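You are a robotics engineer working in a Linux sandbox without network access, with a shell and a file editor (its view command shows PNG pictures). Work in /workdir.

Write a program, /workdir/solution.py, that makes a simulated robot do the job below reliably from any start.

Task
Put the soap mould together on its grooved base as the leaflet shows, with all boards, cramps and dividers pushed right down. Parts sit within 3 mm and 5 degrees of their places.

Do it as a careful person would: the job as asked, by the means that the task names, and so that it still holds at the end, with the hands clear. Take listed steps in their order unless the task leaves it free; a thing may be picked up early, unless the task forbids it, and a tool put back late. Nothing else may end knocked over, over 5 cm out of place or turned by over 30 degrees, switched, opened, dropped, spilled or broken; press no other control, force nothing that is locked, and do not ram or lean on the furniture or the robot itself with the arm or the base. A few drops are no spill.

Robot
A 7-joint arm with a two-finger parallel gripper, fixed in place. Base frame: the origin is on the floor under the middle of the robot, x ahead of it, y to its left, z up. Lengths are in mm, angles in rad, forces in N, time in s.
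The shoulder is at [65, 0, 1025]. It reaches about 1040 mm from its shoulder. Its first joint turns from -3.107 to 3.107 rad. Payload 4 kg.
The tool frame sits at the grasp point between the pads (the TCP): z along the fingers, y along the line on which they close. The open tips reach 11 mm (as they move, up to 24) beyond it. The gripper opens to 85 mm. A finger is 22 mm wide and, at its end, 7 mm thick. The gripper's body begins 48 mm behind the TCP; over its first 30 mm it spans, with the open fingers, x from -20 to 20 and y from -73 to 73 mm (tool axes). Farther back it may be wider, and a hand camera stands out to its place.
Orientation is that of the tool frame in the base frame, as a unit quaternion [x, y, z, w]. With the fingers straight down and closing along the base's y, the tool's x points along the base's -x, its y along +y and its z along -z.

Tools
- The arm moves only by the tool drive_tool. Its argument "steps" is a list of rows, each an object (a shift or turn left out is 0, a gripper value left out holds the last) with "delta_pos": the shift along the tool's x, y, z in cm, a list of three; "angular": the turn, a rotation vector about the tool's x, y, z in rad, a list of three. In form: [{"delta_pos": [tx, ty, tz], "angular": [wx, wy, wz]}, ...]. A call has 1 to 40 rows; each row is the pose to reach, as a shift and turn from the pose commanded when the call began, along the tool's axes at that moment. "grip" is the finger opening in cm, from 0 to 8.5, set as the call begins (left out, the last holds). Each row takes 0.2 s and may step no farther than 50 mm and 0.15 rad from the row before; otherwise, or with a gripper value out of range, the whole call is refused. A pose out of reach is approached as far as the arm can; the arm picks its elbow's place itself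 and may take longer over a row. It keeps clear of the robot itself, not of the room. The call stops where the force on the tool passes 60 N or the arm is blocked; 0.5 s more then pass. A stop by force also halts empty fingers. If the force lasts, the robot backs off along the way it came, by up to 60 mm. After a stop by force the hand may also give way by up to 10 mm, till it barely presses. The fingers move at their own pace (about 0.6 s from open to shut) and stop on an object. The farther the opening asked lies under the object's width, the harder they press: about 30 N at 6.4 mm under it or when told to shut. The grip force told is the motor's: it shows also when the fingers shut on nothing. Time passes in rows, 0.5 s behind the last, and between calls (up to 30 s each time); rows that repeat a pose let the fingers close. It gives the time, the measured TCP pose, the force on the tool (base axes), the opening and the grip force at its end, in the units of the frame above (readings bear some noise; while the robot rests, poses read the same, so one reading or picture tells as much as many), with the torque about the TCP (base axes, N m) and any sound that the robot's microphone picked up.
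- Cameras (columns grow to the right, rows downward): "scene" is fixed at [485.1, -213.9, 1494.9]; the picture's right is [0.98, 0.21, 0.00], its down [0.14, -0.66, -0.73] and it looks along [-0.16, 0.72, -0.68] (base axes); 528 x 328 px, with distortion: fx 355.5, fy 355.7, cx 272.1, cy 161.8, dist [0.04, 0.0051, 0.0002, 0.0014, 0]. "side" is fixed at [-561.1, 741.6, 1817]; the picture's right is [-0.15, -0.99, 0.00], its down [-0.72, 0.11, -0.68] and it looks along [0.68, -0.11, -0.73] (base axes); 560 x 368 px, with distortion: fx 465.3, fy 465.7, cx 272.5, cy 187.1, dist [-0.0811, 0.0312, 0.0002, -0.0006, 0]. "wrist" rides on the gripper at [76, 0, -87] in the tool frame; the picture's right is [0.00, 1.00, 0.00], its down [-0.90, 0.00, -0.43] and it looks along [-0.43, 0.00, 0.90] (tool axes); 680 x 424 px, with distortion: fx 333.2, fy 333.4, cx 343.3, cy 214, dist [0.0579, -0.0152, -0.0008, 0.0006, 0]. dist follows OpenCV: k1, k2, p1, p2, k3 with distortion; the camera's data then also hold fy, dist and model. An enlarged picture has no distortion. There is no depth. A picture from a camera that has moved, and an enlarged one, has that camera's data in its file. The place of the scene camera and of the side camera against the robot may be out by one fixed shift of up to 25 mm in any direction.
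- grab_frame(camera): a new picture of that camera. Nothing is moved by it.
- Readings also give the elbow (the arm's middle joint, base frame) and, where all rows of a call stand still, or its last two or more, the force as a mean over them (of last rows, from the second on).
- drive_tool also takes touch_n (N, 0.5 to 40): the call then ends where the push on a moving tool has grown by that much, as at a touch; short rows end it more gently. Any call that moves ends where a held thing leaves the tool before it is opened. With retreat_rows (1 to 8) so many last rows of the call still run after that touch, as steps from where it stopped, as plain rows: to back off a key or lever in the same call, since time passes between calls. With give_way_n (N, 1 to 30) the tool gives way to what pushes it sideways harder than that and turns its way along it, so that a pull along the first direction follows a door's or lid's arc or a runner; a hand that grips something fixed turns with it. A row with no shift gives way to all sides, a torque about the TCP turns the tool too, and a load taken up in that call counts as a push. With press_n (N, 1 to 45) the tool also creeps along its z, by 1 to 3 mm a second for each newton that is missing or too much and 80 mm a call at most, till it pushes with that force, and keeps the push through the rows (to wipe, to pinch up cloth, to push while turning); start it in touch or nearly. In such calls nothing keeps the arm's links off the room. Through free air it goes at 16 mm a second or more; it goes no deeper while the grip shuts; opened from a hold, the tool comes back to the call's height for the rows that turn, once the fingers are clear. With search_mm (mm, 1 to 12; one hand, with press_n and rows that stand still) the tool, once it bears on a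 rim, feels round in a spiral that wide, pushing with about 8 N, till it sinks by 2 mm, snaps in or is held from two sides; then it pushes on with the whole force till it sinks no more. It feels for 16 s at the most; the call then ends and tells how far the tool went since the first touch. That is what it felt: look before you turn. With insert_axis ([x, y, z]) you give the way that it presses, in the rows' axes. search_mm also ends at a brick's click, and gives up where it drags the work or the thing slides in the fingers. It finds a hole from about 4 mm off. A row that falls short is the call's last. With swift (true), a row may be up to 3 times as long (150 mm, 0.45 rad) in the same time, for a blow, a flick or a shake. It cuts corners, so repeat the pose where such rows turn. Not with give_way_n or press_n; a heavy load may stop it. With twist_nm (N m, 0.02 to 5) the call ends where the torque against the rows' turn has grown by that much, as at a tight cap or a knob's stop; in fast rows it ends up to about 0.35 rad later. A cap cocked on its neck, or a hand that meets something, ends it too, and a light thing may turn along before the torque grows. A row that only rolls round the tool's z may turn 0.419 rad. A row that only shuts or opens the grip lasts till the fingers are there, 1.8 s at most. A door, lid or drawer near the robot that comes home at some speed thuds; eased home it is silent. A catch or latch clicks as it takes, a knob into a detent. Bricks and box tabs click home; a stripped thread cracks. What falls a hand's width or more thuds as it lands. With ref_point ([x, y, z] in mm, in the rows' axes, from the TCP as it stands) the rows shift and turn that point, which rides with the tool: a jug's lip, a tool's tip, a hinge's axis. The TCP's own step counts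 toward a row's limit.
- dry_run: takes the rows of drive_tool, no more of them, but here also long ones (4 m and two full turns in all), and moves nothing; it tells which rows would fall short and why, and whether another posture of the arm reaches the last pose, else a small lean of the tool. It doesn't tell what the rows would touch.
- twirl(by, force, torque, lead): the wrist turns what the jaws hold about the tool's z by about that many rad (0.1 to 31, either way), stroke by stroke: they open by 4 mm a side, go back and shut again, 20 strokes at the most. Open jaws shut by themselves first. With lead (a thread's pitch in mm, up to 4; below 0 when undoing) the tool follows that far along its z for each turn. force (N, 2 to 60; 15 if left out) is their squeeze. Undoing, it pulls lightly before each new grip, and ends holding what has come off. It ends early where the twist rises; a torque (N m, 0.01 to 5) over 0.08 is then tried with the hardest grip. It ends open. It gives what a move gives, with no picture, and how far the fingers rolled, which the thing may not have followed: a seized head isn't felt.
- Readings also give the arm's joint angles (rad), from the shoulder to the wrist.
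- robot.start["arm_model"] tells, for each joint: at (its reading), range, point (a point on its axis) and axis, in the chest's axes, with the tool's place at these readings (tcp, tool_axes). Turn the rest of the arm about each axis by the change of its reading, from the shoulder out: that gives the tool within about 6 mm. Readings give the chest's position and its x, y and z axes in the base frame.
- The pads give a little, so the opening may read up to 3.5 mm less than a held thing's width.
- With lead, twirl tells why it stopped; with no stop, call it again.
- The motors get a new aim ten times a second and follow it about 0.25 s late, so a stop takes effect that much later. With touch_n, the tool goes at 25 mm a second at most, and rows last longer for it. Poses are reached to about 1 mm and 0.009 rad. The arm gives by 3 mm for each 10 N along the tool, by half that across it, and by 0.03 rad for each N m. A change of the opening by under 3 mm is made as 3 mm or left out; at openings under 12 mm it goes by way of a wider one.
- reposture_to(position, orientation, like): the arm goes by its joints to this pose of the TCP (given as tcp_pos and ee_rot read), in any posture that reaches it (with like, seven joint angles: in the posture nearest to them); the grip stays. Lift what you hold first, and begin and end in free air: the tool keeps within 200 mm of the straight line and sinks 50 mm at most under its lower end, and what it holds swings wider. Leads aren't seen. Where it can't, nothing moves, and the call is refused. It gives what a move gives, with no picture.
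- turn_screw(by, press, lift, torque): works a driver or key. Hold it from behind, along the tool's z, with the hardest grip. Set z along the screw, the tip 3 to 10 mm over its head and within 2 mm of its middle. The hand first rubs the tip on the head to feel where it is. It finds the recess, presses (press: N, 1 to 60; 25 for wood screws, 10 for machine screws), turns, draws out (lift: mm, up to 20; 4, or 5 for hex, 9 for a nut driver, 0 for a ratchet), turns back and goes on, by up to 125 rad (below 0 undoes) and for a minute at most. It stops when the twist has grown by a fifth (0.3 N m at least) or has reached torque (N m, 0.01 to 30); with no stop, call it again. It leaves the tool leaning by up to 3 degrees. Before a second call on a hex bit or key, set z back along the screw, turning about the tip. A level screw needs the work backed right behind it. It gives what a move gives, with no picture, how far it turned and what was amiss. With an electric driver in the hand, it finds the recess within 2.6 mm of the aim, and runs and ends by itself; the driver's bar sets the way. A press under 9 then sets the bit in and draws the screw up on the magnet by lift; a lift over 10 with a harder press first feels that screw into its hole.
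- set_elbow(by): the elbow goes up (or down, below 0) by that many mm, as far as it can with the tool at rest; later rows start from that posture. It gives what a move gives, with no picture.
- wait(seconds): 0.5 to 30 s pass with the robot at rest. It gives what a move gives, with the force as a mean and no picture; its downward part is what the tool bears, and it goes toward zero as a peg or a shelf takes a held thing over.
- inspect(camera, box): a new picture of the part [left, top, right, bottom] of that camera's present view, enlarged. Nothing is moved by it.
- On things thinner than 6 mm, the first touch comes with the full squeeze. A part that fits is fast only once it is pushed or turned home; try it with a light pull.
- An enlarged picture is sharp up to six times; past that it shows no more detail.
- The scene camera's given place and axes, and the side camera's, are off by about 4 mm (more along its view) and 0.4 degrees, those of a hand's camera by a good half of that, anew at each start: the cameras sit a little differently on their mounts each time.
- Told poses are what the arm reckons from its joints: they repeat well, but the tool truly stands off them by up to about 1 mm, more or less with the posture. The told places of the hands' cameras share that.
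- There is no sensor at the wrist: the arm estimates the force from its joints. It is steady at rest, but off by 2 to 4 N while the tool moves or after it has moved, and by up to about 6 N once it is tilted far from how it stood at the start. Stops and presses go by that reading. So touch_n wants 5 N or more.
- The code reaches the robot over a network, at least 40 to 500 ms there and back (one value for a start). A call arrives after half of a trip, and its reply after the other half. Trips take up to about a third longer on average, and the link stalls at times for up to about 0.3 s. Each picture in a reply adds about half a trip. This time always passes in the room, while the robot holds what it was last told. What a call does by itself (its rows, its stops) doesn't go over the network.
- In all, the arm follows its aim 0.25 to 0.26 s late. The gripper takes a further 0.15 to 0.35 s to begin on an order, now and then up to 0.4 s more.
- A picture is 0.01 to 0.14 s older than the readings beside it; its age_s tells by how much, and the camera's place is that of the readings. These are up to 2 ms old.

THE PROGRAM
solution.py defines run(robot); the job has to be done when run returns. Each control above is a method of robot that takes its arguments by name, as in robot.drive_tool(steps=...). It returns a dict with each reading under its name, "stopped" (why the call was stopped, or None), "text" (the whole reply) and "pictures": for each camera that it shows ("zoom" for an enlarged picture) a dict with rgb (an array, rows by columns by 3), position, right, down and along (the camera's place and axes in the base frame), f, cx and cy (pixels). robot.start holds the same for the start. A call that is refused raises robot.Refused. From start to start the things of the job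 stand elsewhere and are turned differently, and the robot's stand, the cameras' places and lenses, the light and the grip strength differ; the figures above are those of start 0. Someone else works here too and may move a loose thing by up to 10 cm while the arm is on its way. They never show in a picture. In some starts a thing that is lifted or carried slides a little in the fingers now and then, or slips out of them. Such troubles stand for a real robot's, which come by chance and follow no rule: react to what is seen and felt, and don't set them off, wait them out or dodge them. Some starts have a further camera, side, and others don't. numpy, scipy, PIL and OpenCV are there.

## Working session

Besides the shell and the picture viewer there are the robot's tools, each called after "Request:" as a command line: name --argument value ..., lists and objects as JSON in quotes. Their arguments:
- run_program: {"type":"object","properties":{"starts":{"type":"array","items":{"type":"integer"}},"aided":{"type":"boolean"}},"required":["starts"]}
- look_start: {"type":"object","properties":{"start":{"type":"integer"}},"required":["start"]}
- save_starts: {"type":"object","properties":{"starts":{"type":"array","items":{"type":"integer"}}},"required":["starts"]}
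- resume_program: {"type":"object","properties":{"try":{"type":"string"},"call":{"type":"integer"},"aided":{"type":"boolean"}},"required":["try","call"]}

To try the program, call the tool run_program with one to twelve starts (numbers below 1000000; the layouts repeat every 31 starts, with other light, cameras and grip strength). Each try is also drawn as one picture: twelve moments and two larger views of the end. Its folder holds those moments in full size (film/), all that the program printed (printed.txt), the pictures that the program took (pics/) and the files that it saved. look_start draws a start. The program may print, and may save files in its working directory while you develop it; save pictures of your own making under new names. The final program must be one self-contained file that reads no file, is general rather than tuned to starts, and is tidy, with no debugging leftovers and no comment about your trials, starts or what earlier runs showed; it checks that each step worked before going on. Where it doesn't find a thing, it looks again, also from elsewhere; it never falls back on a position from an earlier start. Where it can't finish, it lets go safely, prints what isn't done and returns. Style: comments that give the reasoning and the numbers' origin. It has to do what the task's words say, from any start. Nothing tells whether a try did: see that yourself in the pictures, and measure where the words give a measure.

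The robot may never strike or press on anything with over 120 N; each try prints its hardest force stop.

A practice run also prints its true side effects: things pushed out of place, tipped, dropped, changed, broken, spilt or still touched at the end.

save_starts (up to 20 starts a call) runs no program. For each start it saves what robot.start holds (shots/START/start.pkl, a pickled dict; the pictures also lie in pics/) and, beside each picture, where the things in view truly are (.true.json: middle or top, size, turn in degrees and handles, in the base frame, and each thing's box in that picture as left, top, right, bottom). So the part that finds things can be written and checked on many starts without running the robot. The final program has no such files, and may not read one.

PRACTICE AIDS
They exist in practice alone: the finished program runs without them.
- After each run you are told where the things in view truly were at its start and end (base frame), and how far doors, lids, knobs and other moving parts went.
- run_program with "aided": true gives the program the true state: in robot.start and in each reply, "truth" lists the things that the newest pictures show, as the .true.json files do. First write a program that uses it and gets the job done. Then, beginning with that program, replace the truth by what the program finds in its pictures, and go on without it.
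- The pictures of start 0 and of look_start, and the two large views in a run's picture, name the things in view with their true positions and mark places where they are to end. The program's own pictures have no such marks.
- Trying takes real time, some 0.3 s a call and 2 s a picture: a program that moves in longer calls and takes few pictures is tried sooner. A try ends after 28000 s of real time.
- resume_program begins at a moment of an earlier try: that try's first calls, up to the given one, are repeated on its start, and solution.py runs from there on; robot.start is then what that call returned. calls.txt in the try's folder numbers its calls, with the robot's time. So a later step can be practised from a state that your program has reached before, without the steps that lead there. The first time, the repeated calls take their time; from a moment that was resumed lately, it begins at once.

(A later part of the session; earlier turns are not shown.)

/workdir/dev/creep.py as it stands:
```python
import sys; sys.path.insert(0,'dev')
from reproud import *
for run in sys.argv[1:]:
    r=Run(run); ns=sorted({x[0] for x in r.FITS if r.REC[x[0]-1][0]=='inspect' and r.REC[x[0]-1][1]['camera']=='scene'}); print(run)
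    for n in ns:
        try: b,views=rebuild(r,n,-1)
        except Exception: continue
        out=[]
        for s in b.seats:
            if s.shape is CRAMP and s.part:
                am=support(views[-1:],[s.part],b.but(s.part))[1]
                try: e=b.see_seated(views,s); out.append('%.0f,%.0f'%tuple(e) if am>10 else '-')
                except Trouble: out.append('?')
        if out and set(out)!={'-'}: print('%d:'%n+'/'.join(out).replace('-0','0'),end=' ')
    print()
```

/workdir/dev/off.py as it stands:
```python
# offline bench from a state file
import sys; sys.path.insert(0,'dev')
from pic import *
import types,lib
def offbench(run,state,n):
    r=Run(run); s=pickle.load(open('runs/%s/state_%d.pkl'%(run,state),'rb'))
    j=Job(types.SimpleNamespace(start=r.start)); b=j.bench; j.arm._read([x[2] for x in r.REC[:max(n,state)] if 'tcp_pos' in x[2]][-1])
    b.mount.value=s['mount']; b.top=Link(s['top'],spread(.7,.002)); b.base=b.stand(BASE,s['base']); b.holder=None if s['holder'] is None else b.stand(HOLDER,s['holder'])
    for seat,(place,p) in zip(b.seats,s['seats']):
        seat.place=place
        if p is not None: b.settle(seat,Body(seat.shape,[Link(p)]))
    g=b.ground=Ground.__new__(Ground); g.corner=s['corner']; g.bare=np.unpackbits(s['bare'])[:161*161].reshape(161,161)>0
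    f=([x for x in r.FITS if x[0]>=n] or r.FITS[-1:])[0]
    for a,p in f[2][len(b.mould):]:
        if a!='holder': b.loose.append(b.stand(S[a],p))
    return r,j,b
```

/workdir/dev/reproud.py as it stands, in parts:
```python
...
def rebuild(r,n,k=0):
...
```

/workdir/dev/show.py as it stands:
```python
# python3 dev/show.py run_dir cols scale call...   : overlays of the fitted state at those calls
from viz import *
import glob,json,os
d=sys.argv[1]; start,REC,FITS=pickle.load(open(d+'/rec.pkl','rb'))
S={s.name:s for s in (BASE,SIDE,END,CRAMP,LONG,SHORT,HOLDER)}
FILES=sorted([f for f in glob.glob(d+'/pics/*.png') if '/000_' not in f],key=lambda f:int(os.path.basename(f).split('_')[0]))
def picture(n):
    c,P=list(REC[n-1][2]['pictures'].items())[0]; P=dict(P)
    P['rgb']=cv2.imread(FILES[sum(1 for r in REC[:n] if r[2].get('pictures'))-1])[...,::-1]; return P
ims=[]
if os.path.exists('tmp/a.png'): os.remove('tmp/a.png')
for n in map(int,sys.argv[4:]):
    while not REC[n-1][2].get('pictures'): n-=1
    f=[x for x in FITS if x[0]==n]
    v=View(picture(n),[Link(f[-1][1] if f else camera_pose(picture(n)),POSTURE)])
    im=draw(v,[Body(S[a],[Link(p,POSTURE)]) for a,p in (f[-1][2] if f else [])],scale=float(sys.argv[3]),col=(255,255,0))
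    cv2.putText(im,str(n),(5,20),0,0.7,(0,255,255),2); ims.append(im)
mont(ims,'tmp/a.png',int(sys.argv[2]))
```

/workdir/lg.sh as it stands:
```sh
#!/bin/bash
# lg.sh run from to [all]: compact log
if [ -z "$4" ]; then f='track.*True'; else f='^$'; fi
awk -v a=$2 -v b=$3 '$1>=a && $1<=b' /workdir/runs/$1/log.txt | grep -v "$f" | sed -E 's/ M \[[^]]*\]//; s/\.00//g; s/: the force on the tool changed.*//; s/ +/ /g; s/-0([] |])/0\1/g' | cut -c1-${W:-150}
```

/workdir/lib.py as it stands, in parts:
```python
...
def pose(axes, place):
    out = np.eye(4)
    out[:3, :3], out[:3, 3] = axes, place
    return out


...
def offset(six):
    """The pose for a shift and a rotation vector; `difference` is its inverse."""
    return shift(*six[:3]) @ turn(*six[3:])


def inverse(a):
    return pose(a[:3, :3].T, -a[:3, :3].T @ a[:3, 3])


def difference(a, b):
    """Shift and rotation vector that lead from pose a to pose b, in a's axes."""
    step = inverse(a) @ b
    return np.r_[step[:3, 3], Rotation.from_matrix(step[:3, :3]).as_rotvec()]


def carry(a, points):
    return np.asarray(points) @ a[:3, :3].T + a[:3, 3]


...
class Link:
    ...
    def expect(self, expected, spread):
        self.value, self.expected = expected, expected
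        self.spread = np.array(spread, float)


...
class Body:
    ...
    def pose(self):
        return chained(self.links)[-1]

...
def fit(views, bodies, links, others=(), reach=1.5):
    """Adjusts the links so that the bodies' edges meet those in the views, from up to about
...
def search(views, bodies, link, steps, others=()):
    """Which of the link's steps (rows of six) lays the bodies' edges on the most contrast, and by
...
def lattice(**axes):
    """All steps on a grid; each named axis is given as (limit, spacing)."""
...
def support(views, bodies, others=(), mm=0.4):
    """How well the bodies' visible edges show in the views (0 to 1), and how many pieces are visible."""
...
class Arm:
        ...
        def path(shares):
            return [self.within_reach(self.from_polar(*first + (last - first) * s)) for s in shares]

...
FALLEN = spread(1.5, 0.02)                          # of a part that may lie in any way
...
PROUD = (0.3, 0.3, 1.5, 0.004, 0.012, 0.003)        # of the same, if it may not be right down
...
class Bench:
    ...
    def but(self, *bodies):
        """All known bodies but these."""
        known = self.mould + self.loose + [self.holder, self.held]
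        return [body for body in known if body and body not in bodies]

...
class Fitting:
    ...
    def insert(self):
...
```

Request:
run_program --starts '[187,194,195,196]'

```text
start 187: the program ran to its end; ended at 776 s after 577 calls; force stops 0; side effects: none; picture: runs/047_start187/film.png
truly, at the start (base frame, mm): grooved mould base middle [440.0, 413.0, 748.0], turned -52.0 degrees; long mould side middle [268.0, 551.0, 768.0], turned 42.0 degrees; short mould end middle [117.0, 669.0, 765.0], turned 151.0 degrees; dark wooden cramp middle [398.0, 257.0, 759.0], turned 40.0 degrees; long mould side middle [230.0, 599.0, 768.0], turned 39.0 degrees; short mould end middle [274.0, 785.0, 765.0], turned 174.0 degrees; dark wooden cramp middle [229.0, 369.0, 759.0], turned 55.0 degrees; long white divider middle [597.0, 164.0, 780.0], turned 61.0 degrees; short white divider middle [636.0, 142.0, 780.0], turned -29.0 degrees; short white divider middle [676.0, 121.0, 780.0], turned -29.0 degrees; short white divider middle [715.0, 99.0, 780.0], turned -29.0 degrees
truly, at the end (base frame, mm): grooved mould base middle [440.0, 413.0, 748.0], turned -52.0 degrees; long mould side middle [390.0, 376.0, 783.0], turned -52.0 degrees; short mould end middle [364.0, 511.0, 787.0], turned -53.0 degrees; dark wooden cramp middle [529.0, 297.0, 804.0], turned 127.0 degrees; long mould side middle [489.0, 451.0, 783.0], turned 128.0 degrees; short mould end middle [515.0, 317.0, 787.0], turned 127.0 degrees; dark wooden cramp middle [350.0, 530.0, 804.0], turned -53.0 degrees; long white divider middle [439.0, 414.0, 794.0], turned 128.0 degrees; short white divider middle [403.0, 461.0, 794.0], turned -52.0 degrees; short white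 divider middle [439.0, 414.0, 794.0], turned 128.0 degrees; short white divider middle [476.0, 368.0, 794.0], turned -52.0 degrees; divider holder middle [655.0, 132.0, 752.0], turned -29.0 degrees; leaflet middle [605.0, 607.0, 870.0], turned -51.0 degrees
real 775 s ['43:ng side@15', '105:row 15: held thing left tool; commanded ', '196:row 6: held thing left tool; commanded p', 'TWIST -5.5', '412:square 0.1', '422:square -5.7', 'TWIST 5.7', '480:square 0.2', '490:square 5.5', 'TWIST 8.3', '548:square -0.3', '558:square 7.8']

start 194: the program ran to its end; ended at 1168 s after 908 calls; force stops 0; side effects: none; picture: runs/047_start194/film.png
truly, at the start (base frame, mm): grooved mould base middle [473.0, 441.0, 741.0], turned -45.0 degrees; long mould side middle [321.0, 600.0, 761.0], turned 42.0 degrees; short mould end middle [157.0, 582.0, 758.0], turned -40.0 degrees; dark wooden cramp middle [438.0, 212.0, 752.0], turned 40.0 degrees; long mould side middle [250.0, 610.0, 761.0], turned 42.0 degrees; short mould end middle [154.0, 678.0, 758.0], turned 109.0 degrees; dark wooden cramp middle [315.0, 398.0, 752.0], turned -143.0 degrees; long white divider middle [611.0, 179.0, 773.0], turned 26.0 degrees; short white divider middle [631.0, 139.0, 773.0], turned -64.0 degrees; short white divider middle [650.0, 98.0, 773.0], turned -64.0 degrees; short white divider middle [670.0, 58.0, 773.0], turned -64.0 degrees; divider holder middle [641.0, 118.0, 745.0], turned -64.0 degrees
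truly, at the end (base frame, mm): grooved mould base middle [473.0, 441.0, 741.0], turned -45.0 degrees; long mould side middle [429.0, 398.0, 776.0], turned -45.0 degrees; short mould end middle [560.0, 354.0, 780.0], turned 135.0 degrees; dark wooden cramp middle [370.0, 546.0, 798.0], turned 134.0 degrees; long mould side middle [517.0, 485.0, 776.0], turned 135.0 degrees; short mould end middle [387.0, 529.0, 780.0], turned -45.0 degrees; dark wooden cramp middle [577.0, 338.0, 797.0], turned 135.0 degrees; long white divider middle [473.0, 442.0, 787.0], turned 135.0 degrees; short white divider middle [515.0, 400.0, 787.0], turned -45.0 degrees; short white divider middle [473.0, 442.0, 787.0], turned -45.0 degrees; short white divider middle [431.0, 484.0, 787.0], turned -45.0 degrees; divider holder middle [641.0, 119.0, 745.0], turned -64.0 degrees
real 1173 s ['48:ng side@15', '59:ng side@15', '74:ng side@15', '93:proud ng side', '98:proud ng side', '103:proud ng side', '108:proud ng side', '113:proud ng side', "113:long side doesn't stay in its place", '176:row 28: held thing left tool; commanded ', '219:row 15: held thing left tool; commanded ', '277:row 9: held thing left tool; commanded p', '316:down0', '343:down2', '429:cramp is not in its place', 'TWIST -5.9', '577:square -0.0', '587:square -5.7', 'TWIST 4.7', '660:square -0.1', '670:square 4.8', '728:divider@69', '757:divider@69', 'TWIST -9.1', '800:square -0.2', '810:square -8.3', '828:cramp is not in its place']

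start 195: the program ran to its end; ended at 816 s after 695 calls; force stops 0; side effects: none; picture: runs/047_start195/film.png
truly, at the start (base frame, mm): grooved mould base middle [476.0, 524.0, 756.0], turned -47.0 degrees; long mould side middle [277.0, 660.0, 776.0], turned 35.0 degrees; short mould end middle [219.0, 831.0, 772.0], turned -147.0 degrees; dark wooden cramp middle [349.0, 332.0, 767.0], turned 39.0 degrees; long mould side middle [240.0, 708.0, 776.0], turned 38.0 degrees; short mould end middle [89.0, 716.0, 772.0], turned 143.0 degrees; dark wooden cramp middle [339.0, 439.0, 767.0], turned 47.0 degrees; long white divider middle [591.0, 259.0, 788.0], turned 21.0 degrees; short white divider middle [608.0, 217.0, 788.0], turned -69.0 degrees; short white divider middle [624.0, 175.0, 788.0], turned -69.0 degrees; short white divider middle [640.0, 133.0, 788.0], turned -69.0 degrees
truly, at the end (base frame, mm): grooved mould base middle [476.0, 524.0, 756.0], turned -47.0 degrees; long mould side middle [431.0, 482.0, 791.0], turned -47.0 degrees; short mould end middle [560.0, 433.0, 794.0], turned 132.0 degrees; dark wooden cramp middle [577.0, 416.0, 812.0], turned -47.0 degrees; long mould side middle [522.0, 566.0, 791.0], turned 132.0 degrees; short mould end middle [394.0, 614.0, 794.0], turned -47.0 degrees; dark wooden cramp middle [377.0, 632.0, 812.0], turned 133.0 degrees; long white divider middle [476.0, 525.0, 802.0], turned -47.0 degrees; short white divider middle [436.0, 568.0, 802.0], turned -47.0 degrees; short white divider middle [476.0, 525.0, 802.0], turned -47.0 degrees; short white divider middle [516.0, 481.0, 802.0], turned -47.0 degrees; divider holder middle [616.0, 196.0, 760.0], turned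 -69.0 degrees
real 835 s ['37:row 9: held thing left tool; commanded p', '114:ng side@15', '205:row 10: held thing left tool; commanded ', '244:down0', '270:down2', 'TWIST 5.1', '486:square 0.3', '496:square 5.5', '558:divider@49', 'TWIST 5.4', '577:square 0.1', '587:square 6.3', 'TWIST -8.5', '666:square 0.1', '676:square -8.1']

start 196: the program ran to its end; ended at 854 s after 624 calls; force stops 0; side effects: none; picture: runs/047_start196/film.png
truly, at the start (base frame, mm): grooved mould base middle [425.0, 427.0, 751.0], turned -49.0 degrees; long mould side middle [235.0, 537.0, 771.0], turned 46.0 degrees; short mould end middle [104.0, 583.0, 768.0], turned -167.0 degrees; dark wooden cramp middle [381.0, 217.0, 762.0], turned 44.0 degrees; long mould side middle [193.0, 548.0, 771.0], turned 46.0 degrees; short mould end middle [167.0, 719.0, 768.0], turned -148.0 degrees; dark wooden cramp middle [248.0, 277.0, 762.0], turned 51.0 degrees; long white divider middle [574.0, 226.0, 783.0], turned 45.0 degrees; short white divider middle [606.0, 194.0, 783.0], turned -45.0 degrees; short white divider middle [638.0, 162.0, 783.0], turned -45.0 degrees; short white divider middle [669.0, 130.0, 783.0], turned -45.0 degrees
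truly, at the end (base frame, mm): grooved mould base middle [425.0, 427.0, 751.0], turned -49.0 degrees; long mould side middle [472.0, 468.0, 786.0], turned 130.0 degrees; short mould end middle [505.0, 334.0, 790.0], turned 131.0 degrees; dark wooden cramp middle [329.0, 539.0, 807.0], turned -50.0 degrees; long mould side middle [378.0, 387.0, 786.0], turned -49.0 degrees; short mould end middle [345.0, 521.0, 790.0], turned -49.0 degrees; dark wooden cramp middle [521.0, 316.0, 807.0], turned 131.0 degrees; long white divider middle [424.0, 429.0, 797.0], turned 130.0 degrees; short white divider middle [462.0, 384.0, 797.0], turned -50.0 degrees; short white divider middle [424.0, 429.0, 797.0], turned 130.0 degrees; short white divider middle [386.0, 473.0, 797.0], turned 131.0 degrees; divider holder middle [622.0, 178.0, 755.0], turned -45.0 degrees
real 924 s ['82:ng side@15', '384:divider@69', 'TWIST 8.7', '414:square 0.1', '424:square 8.0', 'TWIST 3.0', '492:square 0.1', '502:square 3.1', '574:divider@49', 'TWIST 6.2', '595:square -0.2', '605:square 7.2']
```

```bash
cd /workdir && W=150 ./lg.sh 047_start194 36 150 | grep -v "track base True" | head -70; W=150 ./lg.sh 047_start194 425 432 all | tail -8;  W=150 ./lg.sh 047_start194 826 830 all | grep -v "drive" | tail -24
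```

```text
 36 84.6 drive [-94.46 262.87 -63.06|8 -9 1526]x28 F [0.0 -0.4 -1.3] w 14.0 
 39 86.7 drive [0.34 0.49 37.19|-1 4 -6]x4 F [-0.5 -0.4 -0.7] w 14.0 
 42 88.3 drive [-0.72 0.50 0.31|4 -6 -8]x1 F [-0.7 0.7 -1.8] w 14.0 
 44 89.5 drive [0.06 -0.66 -0.24|-10 1 5]x1 F [-1.2 0.7 -1.3] w 14.0 
 45 89.5 lined 25 x 0.4 y -0.3 -0.0 z 0.1 1.1
 46 91.1 drive [0.13 -0.07 10.60|0 0 0]x3 {'touch_n': 25.0} F [-0.2 -2.2 6.2] w 14.0 
 48 91.1 sunk 15 x -0.2 y -0.4 0.9 z 1.7 4.0 lag 3.0 MISS
 49 92.9 drive [-0.06 0.03 -4.95|0 0 0]x2 F [0.0 0.4 -1.2] w 14.0 
 50 93.8 drive [0.84 0.97 -5.45|8 0 -2]x1 F [-0.6 -1.7 -3.1] w 14.0 
 53 95.3 drive [-0.26 -0.56 -0.64|3 0 3]x1 F [-1.1 -1.8 -2.6] w 14.0 
 55 96.5 drive [-0.27 -0.94 -0.15|-10 0 0]x1 F [-1.3 -1.5 -2.1] w 14.0 
 56 96.5 lined 25 x -0.3 y 0.3 0.2 z -0.0 0.2
 57 98.1 drive [0.12 -0.06 10.09|0 0 0]x3 {'touch_n': 25.0} F [-2.3 -1.0 2.3] w 14.0 
 59 98.1 sunk 15 x -0.2 y -0.2 0.5 z 1.2 4.2 lag 1.8 MISS
 60 99.8 drive [-0.04 0.02 -3.82|0 0 0]x1 F [0.6 -1.4 -1.4] w 14.0 
 61 100.7 drive [0.54 0.30 -5.70|7 2 -1]x1 F [-0.4 0.1 -2.7] w 14.0 
 64 102.2 drive [-0.06 -0.26 -0.63|3 1 -3]x1 F [1.0 0.1 -2.2] w 14.0 
 66 103.5 drive [0.12 -0.47 -0.04|-10 1 -1]x1 F [0.0 0.8 -1.7] w 14.0 
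 68 104.6 drive [-0.37 0.67 0.38|11 -4 -2]x1 F [-0.5 -1.1 -2.7] w 14.0 
 70 105.8 drive [0.13 -0.12 -0.11|-6 0 4]x1 F [0.5 -0.6 -1.3] w 14.0 
 71 105.8 lined 25 x -0.1 y -0.3 0.6 z 0.0 0.5
 72 107.5 drive [0.12 -0.01 10.26|0 0 0]x3 {'touch_n': 25.0} F [-0.3 -0.6 4.7] w 14.0 
 74 107.5 sunk 15 x 0.4 y -0.3 1.0 z 1.2 4.4 lag 2.0 MISS
 75 109.0 drive [-0.05 0 -3.99|0 0 0]x1 F [-0.7 -0.8 -1.2] w 14.0 
 76 109.9 drive [0.15 1.75 -5.63|4 2 0]x1 F [0.3 1.2 -2.9] w 14.0 
 79 111.5 drive [-0.11 0.29 -0.68|2 -6 1]x1 F [0.7 -1.1 -4.3] w 14.0 
 81 112.7 drive [-0.02 -0.76 -0.03|-10 0 -1]x1 F [0.0 0.4 -2.1] w 14.0 
 83 113.9 drive [-0.53 0.74 0.01|11 3 -1]x1 F [0.9 0.7 -1.1] w 14.0 
 84 113.9 lined 25 x -0.1 y -0.2 0.4 z 0.5 0.1
 85 115.5 drive [0.14 0.05 10.28|0 0 0]x3 {'touch_n': 25.0} F [-1.1 0.5 3.5] w 14.0 
 87 115.5 sunk 15 x 0.0 y -0.3 0.7 z 1.3 3.9 lag 2.1 
 88 117.2 drive [-0.03 -0.01 -2.14|0 0 0]x1 F [1.3 0.5 0.7] w 14.0 
 90 119.3 drive [0 0 0|0 0 0]x4 {'grip': 2.6} F [0.7 -0.9 -0.1] w 26.5 
 90 119.3 let go, up [-08 07 1. ] low 16.0
 91 121.2 drive [-0.94 -0.37 -69.99|0 0 0]x6 F [-0.3 0.6 -1.6] w 26.5 
 93 121.2 proud long side [0.8 4.3] 0.82 
 94 124.2 drive [-139.44 -1.75 29.66|-9 12 -502]x8 {'grip': 0.0} F [0.9 0.0 0.9] w 0.0 
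 95 126.7 drive [0 0 49.18|0 0 0]x10 {'touch_n': 40} F [-0.8 -0.5 2.3] w 0.0 stopped in row 9
 96 128.0 drive [-3.64 4.18 -39|-20 5 0]x3 F [1.9 0.6 0.4] w 0.0 
 98 128.0 proud long side [-0.1 5.2] 0.74 
 99 131.1 drive [-0.11 -0.48 29.05|0 0 -500]x8 {'grip': 0.0} F [-1.0 -0.2 2.0] w 0.0 
 100 133.6 drive [0 -0.15 49.78|0 0 0]x10 {'touch_n': 40} F [-0.1 0.0 1.4] w 0.0 stopped in row 9
 101 134.9 drive [-5.39 2.64 -39.66|-15 -8 0]x3 F [1.1 1.0 -1.1] w 0.0 
 103 134.9 proud long side [0.2 7.6] 0.75 
 104 137.8 drive [-0.79 -0.62 28.77|0 0 -500]x8 {'grip': 0.0} F [-0.1 0.2 0.6] w 0.0 
 105 140.5 drive [0 0 51.70|0 0 0]x11 {'touch_n': 40} F [-1.3 0.4 4.4] w 0.0 stopped in row 10
 106 141.8 drive [-5.41 0.81 -41.38|-8 -14 -5]x3 F [0.4 -0.8 -0.7] w 0.0 
 108 141.8 proud long side [0.6 6.7] 0.77 
 109 144.7 drive [-0.30 -0.39 30.71|0 0 -504]x8 {'grip': 0.0} F [0.2 0.4 0.4] w 0.0 
 110 147.3 drive [0 0 51.19|0 0 0]x11 {'touch_n': 40} F [-1.8 0.7 0.3] w 0.0 stopped in row 10
 111 148.8 drive [-4.88 -2.66 -40.51|8 -19 -3]x3 F [-0.8 1.0 -1.0] w 0.0 
 113 148.8 proud long side [0.6 6.6] 0.76 
 113 148.8 TROUBLE the long side doesn't stay in its place
 113 148.8 CAUGHT Trouble the long side doesn't stay in its place
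 114 150.8 drive [0 0 0|0 0 0]x3 F [-0.8 0.9 -0.9] w 0.0 
 115 152.6 drive [0 0 -45|0 0 0]x6 F [-0.4 -0.5 -2.0] w 0.0 
 116 154.5 drive [0.41 0.33 -123.11|-3 0 4]x6 F [0.4 -0.2 -1.6] w 0.0 
 117 157.8 drive [-170.51 -313.71 -30.96|110 436 -474]x13 F [0.3 -0.5 -0.6] w 0.0 
 119 160.4 drive [-46.41 201.36 -22.13|-215 0 451]x8 F [-0.7 -1.0 0.2] w 0.0 
 121 163.0 drive [-46.41 200.99 -22.13|-215 0 451]x8 F [-0.8 0.3 -1.0] w 0.0 
 123 165.6 drive [-46.44 201.36 -22.13|-215 0 451]x8 F [0.6 1.4 0.6] w 0.0 
 125 168.4 drive [207.60 0 99.01|0 0 0]x9 F [-0.8 -0.5 -0.4] w 0.0 
 127 171.6 drive [-71.82 -311.63 -34.25|215 0 -451]x11 F [0.5 0.5 0.2] w 0.0 
 129 174.8 drive [-71.57 -311.68 -34.31|215 0 -451]x11 F [0.8 0.9 0.4] w 0.0 
 131 177.9 drive [-71.82 -311.61 -34.26|215 0 -451]x11 F [-0.5 -0.7 0.9] w 0.0 
 133 190.0 drive [-302.30 269.57 -33.17|-275 0 576]x14 F [0.5 0.5 0.2] w 0.0 
 136 192.9 drive [-46.02 208.64 -21.81|-206 0 433]x8 F [-0.9 0.9 0.4] w 0.0 
 139 192.9 EXAMINE long side True [428.7 398.4 779.0] up [-0.02 0.01 1. ] miss None
 139 192.9 SURVEY level 728.8 mount [0.80 0.95 1.78|-1 3 -3] [('base', [474.0, 442.0, 729.0], -45), ('long side', [250.0, 610.0, 729.0], 42), ('long d
 139 192.9 PICK long side [428.5 399.1 748.0] x 40 pitch 0 depth 30 roll 0
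 427 645.0 drive [-1.78 1.26 -45.93|-3 4 2]x4 F [-1.0 -1.2 -0.6] w 0.0 
 429 645.0 track base True 0.73/95 0.61/107 [-0.08 0.10 0|0 0 -1] top[-0.11 0.29 -0.24|1 2 -1]
 429 645.0 track cramp False 0.55/24 0.25/34 [0 0 0|0 0 0] top[-0.11 0.29 -0.24|1 2 -1]
 429 645.0 TROUBLE the cramp is not in its place
 429 645.0 CAUGHT Trouble the cramp is not in its place
 430 647.0 drive [0 0 0|0 0 0]x3 F [-1.0 -1.4 -0.5] w 0.0 
 431 649.0 drive [0 0 -45|0 0 0]x6 F [0.0 -0.7 0.1] w 0.0 
 432 650.8 drive [-1.17 0.32 -106.66|-1 6 -2]x6 F [-1.2 -1.9 1.6] w 0.0 
 828 1062.8 track base True 0.77/222 0.76/228 0.74/196 [0.42 0.59 0|0 0 0] top[-0.17 0.40 0.48|1 1 1]
 828 1062.8 track long side True 0.74/23 0.78/25 0.81/21 [-0.01 -0.02 0.05|0 -1 0] top[-0.22 0.39 0.48|1 1 1]
 828 1062.8 proud long side [0.2 -0.1] 0.78 
 828 1062.8 track long side True 0.75/28 0.74/30 0.79/21 [0.01 -0.06 -0.50|2 0 0] top[-0.22 0.40 0.47|1 1 1]
 828 1062.8 proud long side [-0.6 -0.5] 0.76 
 828 1062.8 track short end True 0.84/19 0.83/18 0.92/11 [0.07 -0.13 -0.06|-2 0 0] top[-0.21 0.38 0.48|0 1 1]
 828 1062.8 proud short end [-0.1 -0.1] 0.85 
 828 1062.8 track short end True 0.68/15 0.81/22 0.76/13 [-0.09 -0.27 -0.01|-4 -5 -1] top[-0.23 0.40 0.50|1 1 1]
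 828 1062.8 proud short end [0.3 -0.3] 0.76 
 828 1062.8 track cramp False 0.21/18 0.14/16 0.18/19 [0 0 0|0 0 0] top[-0.23 0.40 0.50|1 1 1]
 828 1062.8 TROUBLE the cramp is not in its place
 828 1062.8 CAUGHT Trouble the cramp is not in its place
```

```bash
cd /workdir && python3 dev/show.py runs/047_start194 3 0.9 92 93 113 428 429 828
```

```text
(no output)
```

View /workdir/tmp/a.png

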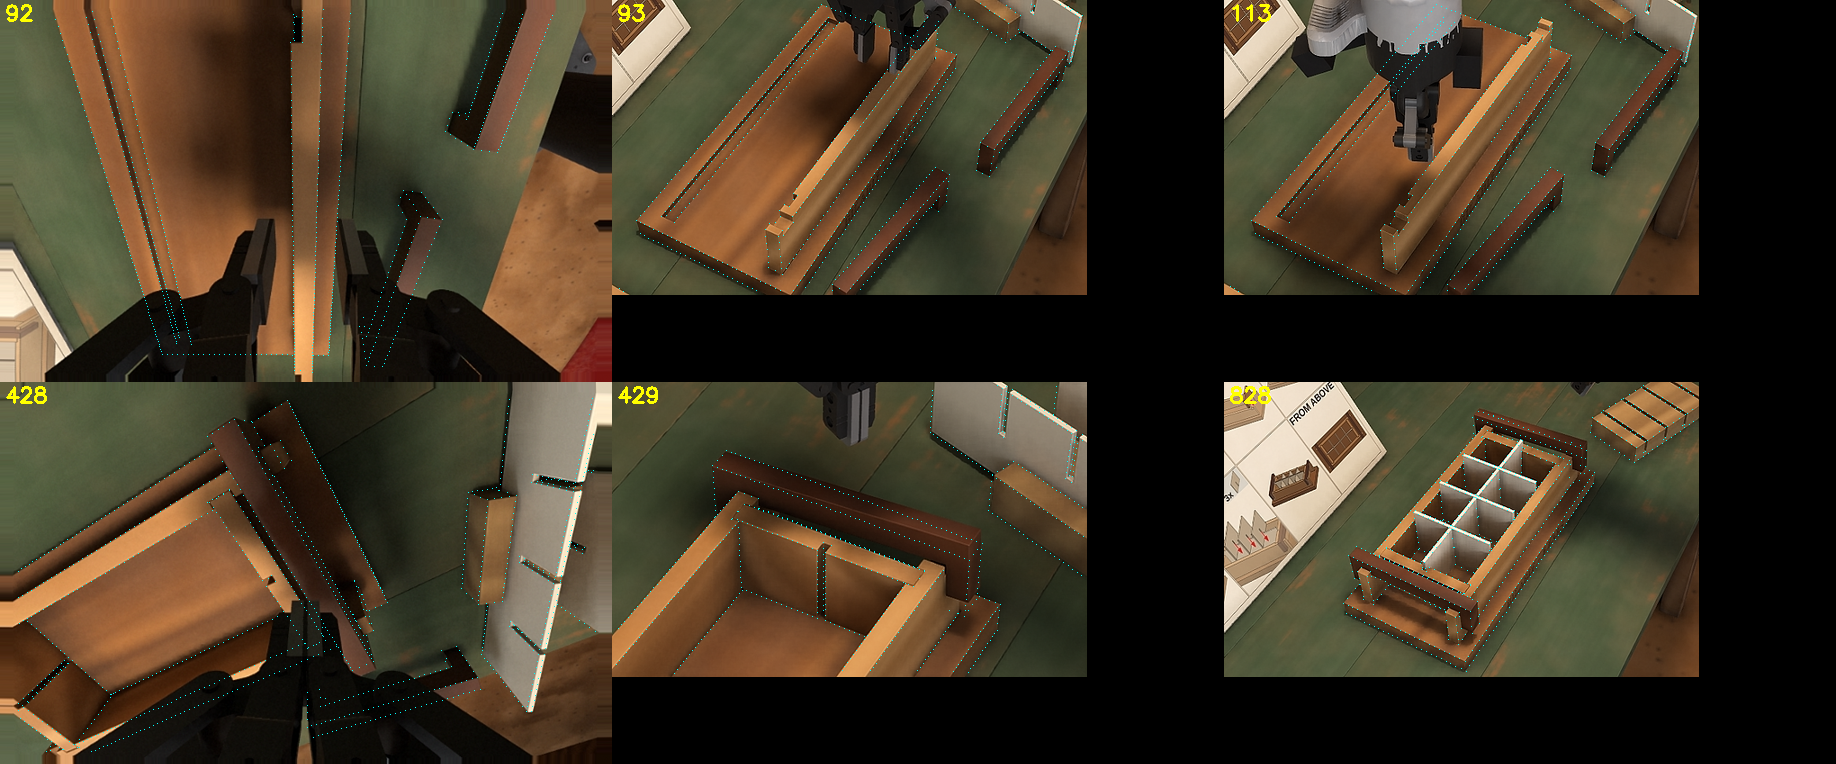

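```bash
cd /workdir && python3 dev/creep.py 047_start194; grep -n "PICK\|PUT\|SURVEY\|TWIST\|proud cramp\|EXAM" runs/047_start194/log.txt | cut -c1-110 | awk -F: '{print $2}' | tail -42; W=150 ./lg.sh 047_start194 412 429 | tail -14
```

```text
047_start194
411:? 414:10,11 417:10,10 429:0,0 458:6,10 461:? 464:? 469:?/? 472:?/10,9 475:?/9,10 486:?/1,0 496:0,10/? 499:1,10/- 502:1,10/0,0 509:1,10/0,0 512:1,10/0,0 519:0,10/0,0 529:?/? 535:-/0,0 544:-/0,0 547:-/0,0 550:?/0,0 553:?/0,0 564:?/0,1 567:?/0,1 570:?/0,1 581:?/0,0 587:?/0,1 591:?/0,0 597:?/0,1 607:-/? 610:0,10/- 624:2,12/- 627:2,12/- 630:3,12/- 633:3,12/- 636:3,12/- 639:3,12/- 642:4,13/- 645:4,13/- 648:3,13/- 674:?/- 690:3,13/? 693:6,13/- 696:8,13/- 707:?/- 714:?/? 717:3,15/? 720:6,14/? 723:?/? 728:?/? 732:?/? 743:4,15/? 754:?/? 757:?/? 761:6,14/? 772:6,14/? 775:9,15/? 778:?/? 781:7,15/? 784:6,15/? 793:?/? 804:?/? 810:7,16/- 814:?/? 820:?/? 828:?/0,1 858:10,-1/? 861:10,-1/? 864:10,-1/? 867:10,-1/? 869:10,-1/? 872:9,3/? 883:9,3/? 899:1,0/? 907:0,-1/1,1 
 152  209.9 PUT long side [0.0 -62.0 15.0]
 165  218.8 PICK long side [250.9 610.3 728.8] x 40 pitch 0.00 depth 30 roll 0.00
 175  233.1 PUT long side [0.0 62.0 15.0]
 202  285.8 EXAMINE long side True [518.0 485.0 775.2] up [-0.   -0.01  1.  ] miss None
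 202  285.8 SURVEY level 728.8 mount [0.80 0.95 1.78|-1 3 -3] [('base', [474.0, 442.0, 729.0], -45), ('lon
 207  295.3 PICK short end [157.9 581.8 729.5] x 0 pitch 0.00 depth 28 roll 0.00
 218  314.2 PUT short end [122.5 0.0 22.0]
 238  347.8 SURVEY level 728.7 mount [0.80 0.95 1.78|-1 3 -3] [('base', [474.0, 442.0, 729.0], -45), ('lon
 238  347.8 PICK short end [225.5 570.3 728.7] x 0 pitch 0.00 depth 28 roll 0.00
 248  366.8 PUT short end [122.5 0.0 22.0]
 266  390.4 PICK short end [155.3 679.1 728.9] x 0 pitch 0.00 depth 28 roll 0.00
 276  406.4 PUT short end [-122.5 0.0 22.0]
 303  453.6 EXAMINE short end True [136.4 711.3 734.4] up [-0. -1.  0.] miss None
 303  453.6 SURVEY level 728.5 mount [0.80 0.95 1.78|-1 3 -3] [('base', [474.0, 442.0, 729.0], -45), ('lon
 303  453.6 PICK short end [147.0 686.0 734.3] x 0.0 pitch 0.78 depth 11.000000000000004 roll 0.00
 329  504.2 PICK short end [216.1 656.6 788.3] x 0.0 pitch -0.78 depth 28 roll 0.00
 356  557.6 PICK short end [211.7 637.2 728.6] x 0 pitch 0.00 depth 28 roll 0.00
 370  578.0 PUT short end [-122.5 0.0 22.0]
 388  600.3 PICK cramp [316.6 398.8 728.6] x 10 pitch 0.00 depth 15 roll 0.00
 398  614.2 PUT cramp [147.0 0.0 45.0]
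 448  674.9 SURVEY level 728.7 mount [0.80 0.95 1.78|-1 3 -3] [('base', [474.0, 442.0, 729.0], -45), ('lon
 448  674.9 PICK cramp [439.1 212.2 728.7] x 10 pitch 0.00 depth 15 roll 0.00
 458  693.2 PUT cramp [-147.0 0.0 45.0]
 486  722.7  proud cramp [1.3 -0.4] 0.60 
 486  722.7 PICK long divider [613.1 179.1 737.3] x 0 pitch 0.00 depth 28 roll 0.00
 496  736.6 PUT long divider [0.0 0.0 22.0]
 519  761.1 PICK short divider [671.0 56.7 738.4] x 0 pitch 0.15 depth 25 roll 0.00
 529  776.1 PUT short divider [-59.0 0.0 22.0]
 577  819.6 TWIST -5.9
 597  846.2 PICK short divider [651.5 97.2 737.6] x 0 pitch 0.15 depth 25 roll 0.00
 607  860.4 PUT short divider [0.0 0.0 22.0]
 660  905.3 TWIST 4.7
 680  931.9 PICK short divider [632.5 138.1 737.6] x 0 pitch 0.15 depth 25 roll 0.00
 690  945.5 PUT short divider [59.0 0.0 22.0]
 800 1027.5 TWIST -9.1
 854 1108.3 EXAMINE cramp True [578.8 338.4 800.4] up [0.06 0.   1.  ] miss None
 854 1108.3 SURVEY level 729.4 mount [0.80 0.95 1.78|-1 3 -3] [('base', [474.0, 442.0, 729.0], -45), ('cra
 854 1108.3 PICK cramp [577.9 337.4 778.4] x 10 pitch -0.15 depth 15 roll 0.00
 867 1126.8 PUT cramp [147.0 0.0 45.0]
 899 1152.2  proud cramp [1.0 -0.5] 0.67 
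 907 1163.9  proud cramp [-0.2 -0.8] 0.77 
 907 1163.9  proud cramp [0.7 1.0] 0.83 
 415 631.2 drive [1.03 4.13 1.09|6 9 -7]x1 F [-1.7 -1.5 -1.9] w 16.0 
 418 632.9 drive [0.87 0.53 -0.95|5 -10 9]x1 F [-3.2 -1.9 0.0] w 16.0 
 419 632.9 lined 56 x 0.4 y 0.1 0.0 z -0.8 0.5
 420 634.2 drive [0.01 0.04 7.25|0 0 0]x2 {'touch_n': 25.0} F [-1.6 -2.5 6.5] w 16.0 
 421 635.1 drive [-0.01 -0.03 -4.65|0 0 0]x1 F [-1.1 -2.1 2.0] w 16.0 
 423 637.3 drive [0 0 0|0 0 0]x4 {'grip': 2.8} F [0.8 -0.5 -0.8] w 27.5 
 423 637.3 let go, up [-08 06 1. ] low 53.2
 424 638.6 drive [-0.03 -0.17 -28.23|0 0 0]x3 F [0.0 -0.1 -0.7] w 27.5 
 425 640.9 drive [-8.68 0.24 0.71|-5 3 496]x8 {'grip': 0.0} F [0.2 0.1 -1.7] w 0.0 
 426 643.6 drive [0 0 54.85|0 0 0]x11 {'touch_n': 40} F [-0.1 -1.7 4.2] w 0.0 stopped in row 10
 427 645.0 drive [-1.78 1.26 -45.93|-3 4 2]x4 F [-1.0 -1.2 -0.6] w 0.0 
 429 645.0 track cramp False 0.55/24 0.25/34 [0 0 0|0 0 0] top[-0.11 0.29 -0.24|1 2 -1]
 429 645.0 TROUBLE the cramp is not in its place
 429 645.0 CAUGHT Trouble the cramp is not in its place
```

```bash
cd /workdir && python3 - <<'E'
import glob,re,collections,numpy as np
D=collections.defaultdict(list)
for f in glob.glob('runs/04[3-7]_*/log.txt'):
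    L=[l for l in open(f) if ' proud ' in l]; c=collections.Counter(l[:4] for l in L)
    for l in L:
        m=re.search(r'proud (.*) \[(.*)\] (\S+)',l); D[m[1],c[l[:4]]>1].append(float(m[3]))
for k in sorted(D): print(k,len(D[k]),np.percentile(D[k],[0,2,10,50]).round(2))
E
grep -c "not in its place" runs/04[2-7]_*/log.txt | grep -v ":0"
cat > dev/tw2.py <<'E'
import sys; sys.path.insert(0,'dev')
from reproud import *
r=Run(sys.argv[1])
for n in map(int,sys.argv[2:]):
 b,views=rebuild(r,n)
 for s in b.seats[4:6]:
  part=s.part
  if not part: continue
  print(n,difference(b.base.pose@s.place,part.pose).round(3), [np.round(support([v],[part],b.but(part)),2).tolist() for v in views])
  angles=np.divide((15,1),s.shape.length)
  for name,steps in (('now',lattice(z=(7,.5),pitch=angles)+(0,0,5,0,0,0)),('y yaw',lattice(y=(3,1),z=(7,.5),pitch=angles,yaw=angles*(.4,2))+(0,0,5,0,0,0)),('roll',lattice(y=(3,1),z=(7,1),pitch=angles*(1,2),yaw=angles*(.4,2),roll=(.15,.05))+(0,0,5,0,0,0))):
    st,g=search(views,[part],part.link,steps,b.but(part))
    old=part.link.value; part.link.expect(old@offset(st),FALLEN); fit(views,[part],[part.link],b.but(part),1.0)
    print(' ',name,st.round(3),round(g,1),[np.round(support([v],[part],b.but(part))[0],2).tolist() for v in views],difference(b.base.pose@s.place,part.pose).round(2).tolist(),(carry(inverse(b.base.pose)@part.pose,part.shape.feet)[:,2]-s.floor).round(1)); part.link.expect(old,PROUD)
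E
python3 dev/tw2.py 047_start194 429 828
```

```text
('cramp', False) 87 [0.49 0.51 0.59 0.65]
('cramp', True) 88 [0.62 0.63 0.67 0.76]
('long divider', False) 43 [0.76 0.82 0.84 0.87]
('long divider', True) 44 [0.77 0.79 0.83 0.87]
('long side', False) 93 [0.7  0.73 0.76 0.82]
('long side', True) 90 [0.72 0.76 0.78 0.82]
('short divider', False) 146 [0.51 0.59 0.68 0.74]
('short divider', True) 132 [0.66 0.69 0.72 0.76]
('short end', False) 88 [0.69 0.69 0.74 0.8 ]
('short end', True) 90 [0.72 0.76 0.78 0.83]
runs/045_start156/log.txt:2
runs/046_start187/log.txt:2
runs/047_start194/log.txt:4
429 [ 1.83  -0.092  0.     0.     0.    -0.005] [[0.5, 22.62], [0.23, 34.18]]
  now [ 0.     0.    -0.5    0.     0.006  0.   ] 0.7 [0.71, 0.19] [2.07, 0.16, -0.63, -0.01, 0.0, -0.01] [-0.9 -0.4]
  y yaw [ 0.     0.    -0.5    0.     0.006  0.   ] 0.7 [0.71, 0.19] [2.07, 0.16, -0.63, -0.01, 0.0, -0.01] [-0.9 -0.4]
  roll [0.    0.    0.    0.    0.012 0.   ] 0.4 [0.72, 0.19] [2.07, 0.17, -0.61, -0.01, 0.0, -0.01] [-0.9 -0.3]
828 [-1.345e+00  6.197e+00  0.000e+00  0.000e+00  0.000e+00 -2.000e-03] [[0.16, 17.85], [0.09, 15.96], [0.16, 19.11]]
  now [ 0.     0.    11.5    0.     0.071  0.   ] 9.9 [0.6, 0.08, 0.69] [-0.17, 2.65, 8.54, -0.02, 0.05, 0.02] [ 4.7 12.4]
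  y yaw [ 0.    -3.     7.5    0.     0.059  0.024] 12.6 [0.79, 0.56, 0.79] [-0.46, -1.14, 4.57, -0.02, 0.07, -0.0] [-0.9 10.1]
  roll [ 0.    -3.     3.     0.1    0.059  0.   ] 18.3 [0.72, 0.7, 0.79] [-0.36, -0.91, 4.17, -0.0, 0.06, -0.0] [-1.1  9.4]
828 [-0.496 -0.081  0.    -0.    -0.    -0.002] [[0.88, 22.65], [0.76, 17.87], [0.76, 25.01]]
  now [0.    0.    1.    0.    0.006 0.   ] 0.3 [0.87, 0.87, 0.79] [-0.44, -0.11, 0.53, -0.0, 0.0, -0.0] [0.5 0.6]
  y yaw [0.    0.    1.    0.    0.006 0.   ] 0.3 [0.87, 0.87, 0.79] [-0.44, -0.11, 0.53, -0.0, 0.0, -0.0] [0.5 0.6]
  roll [0. 0. 0. 0. 0. 0.] 0.0 [0.87, 0.86, 0.79] [-0.45, -0.11, 0.49, -0.0, 0.0, -0.0] [0.4 0.5]
```

```bash
cd /workdir && python3 dev/show.py runs/047_start194 2 1.5 417 429 428 496
```

```text
(no output)
```

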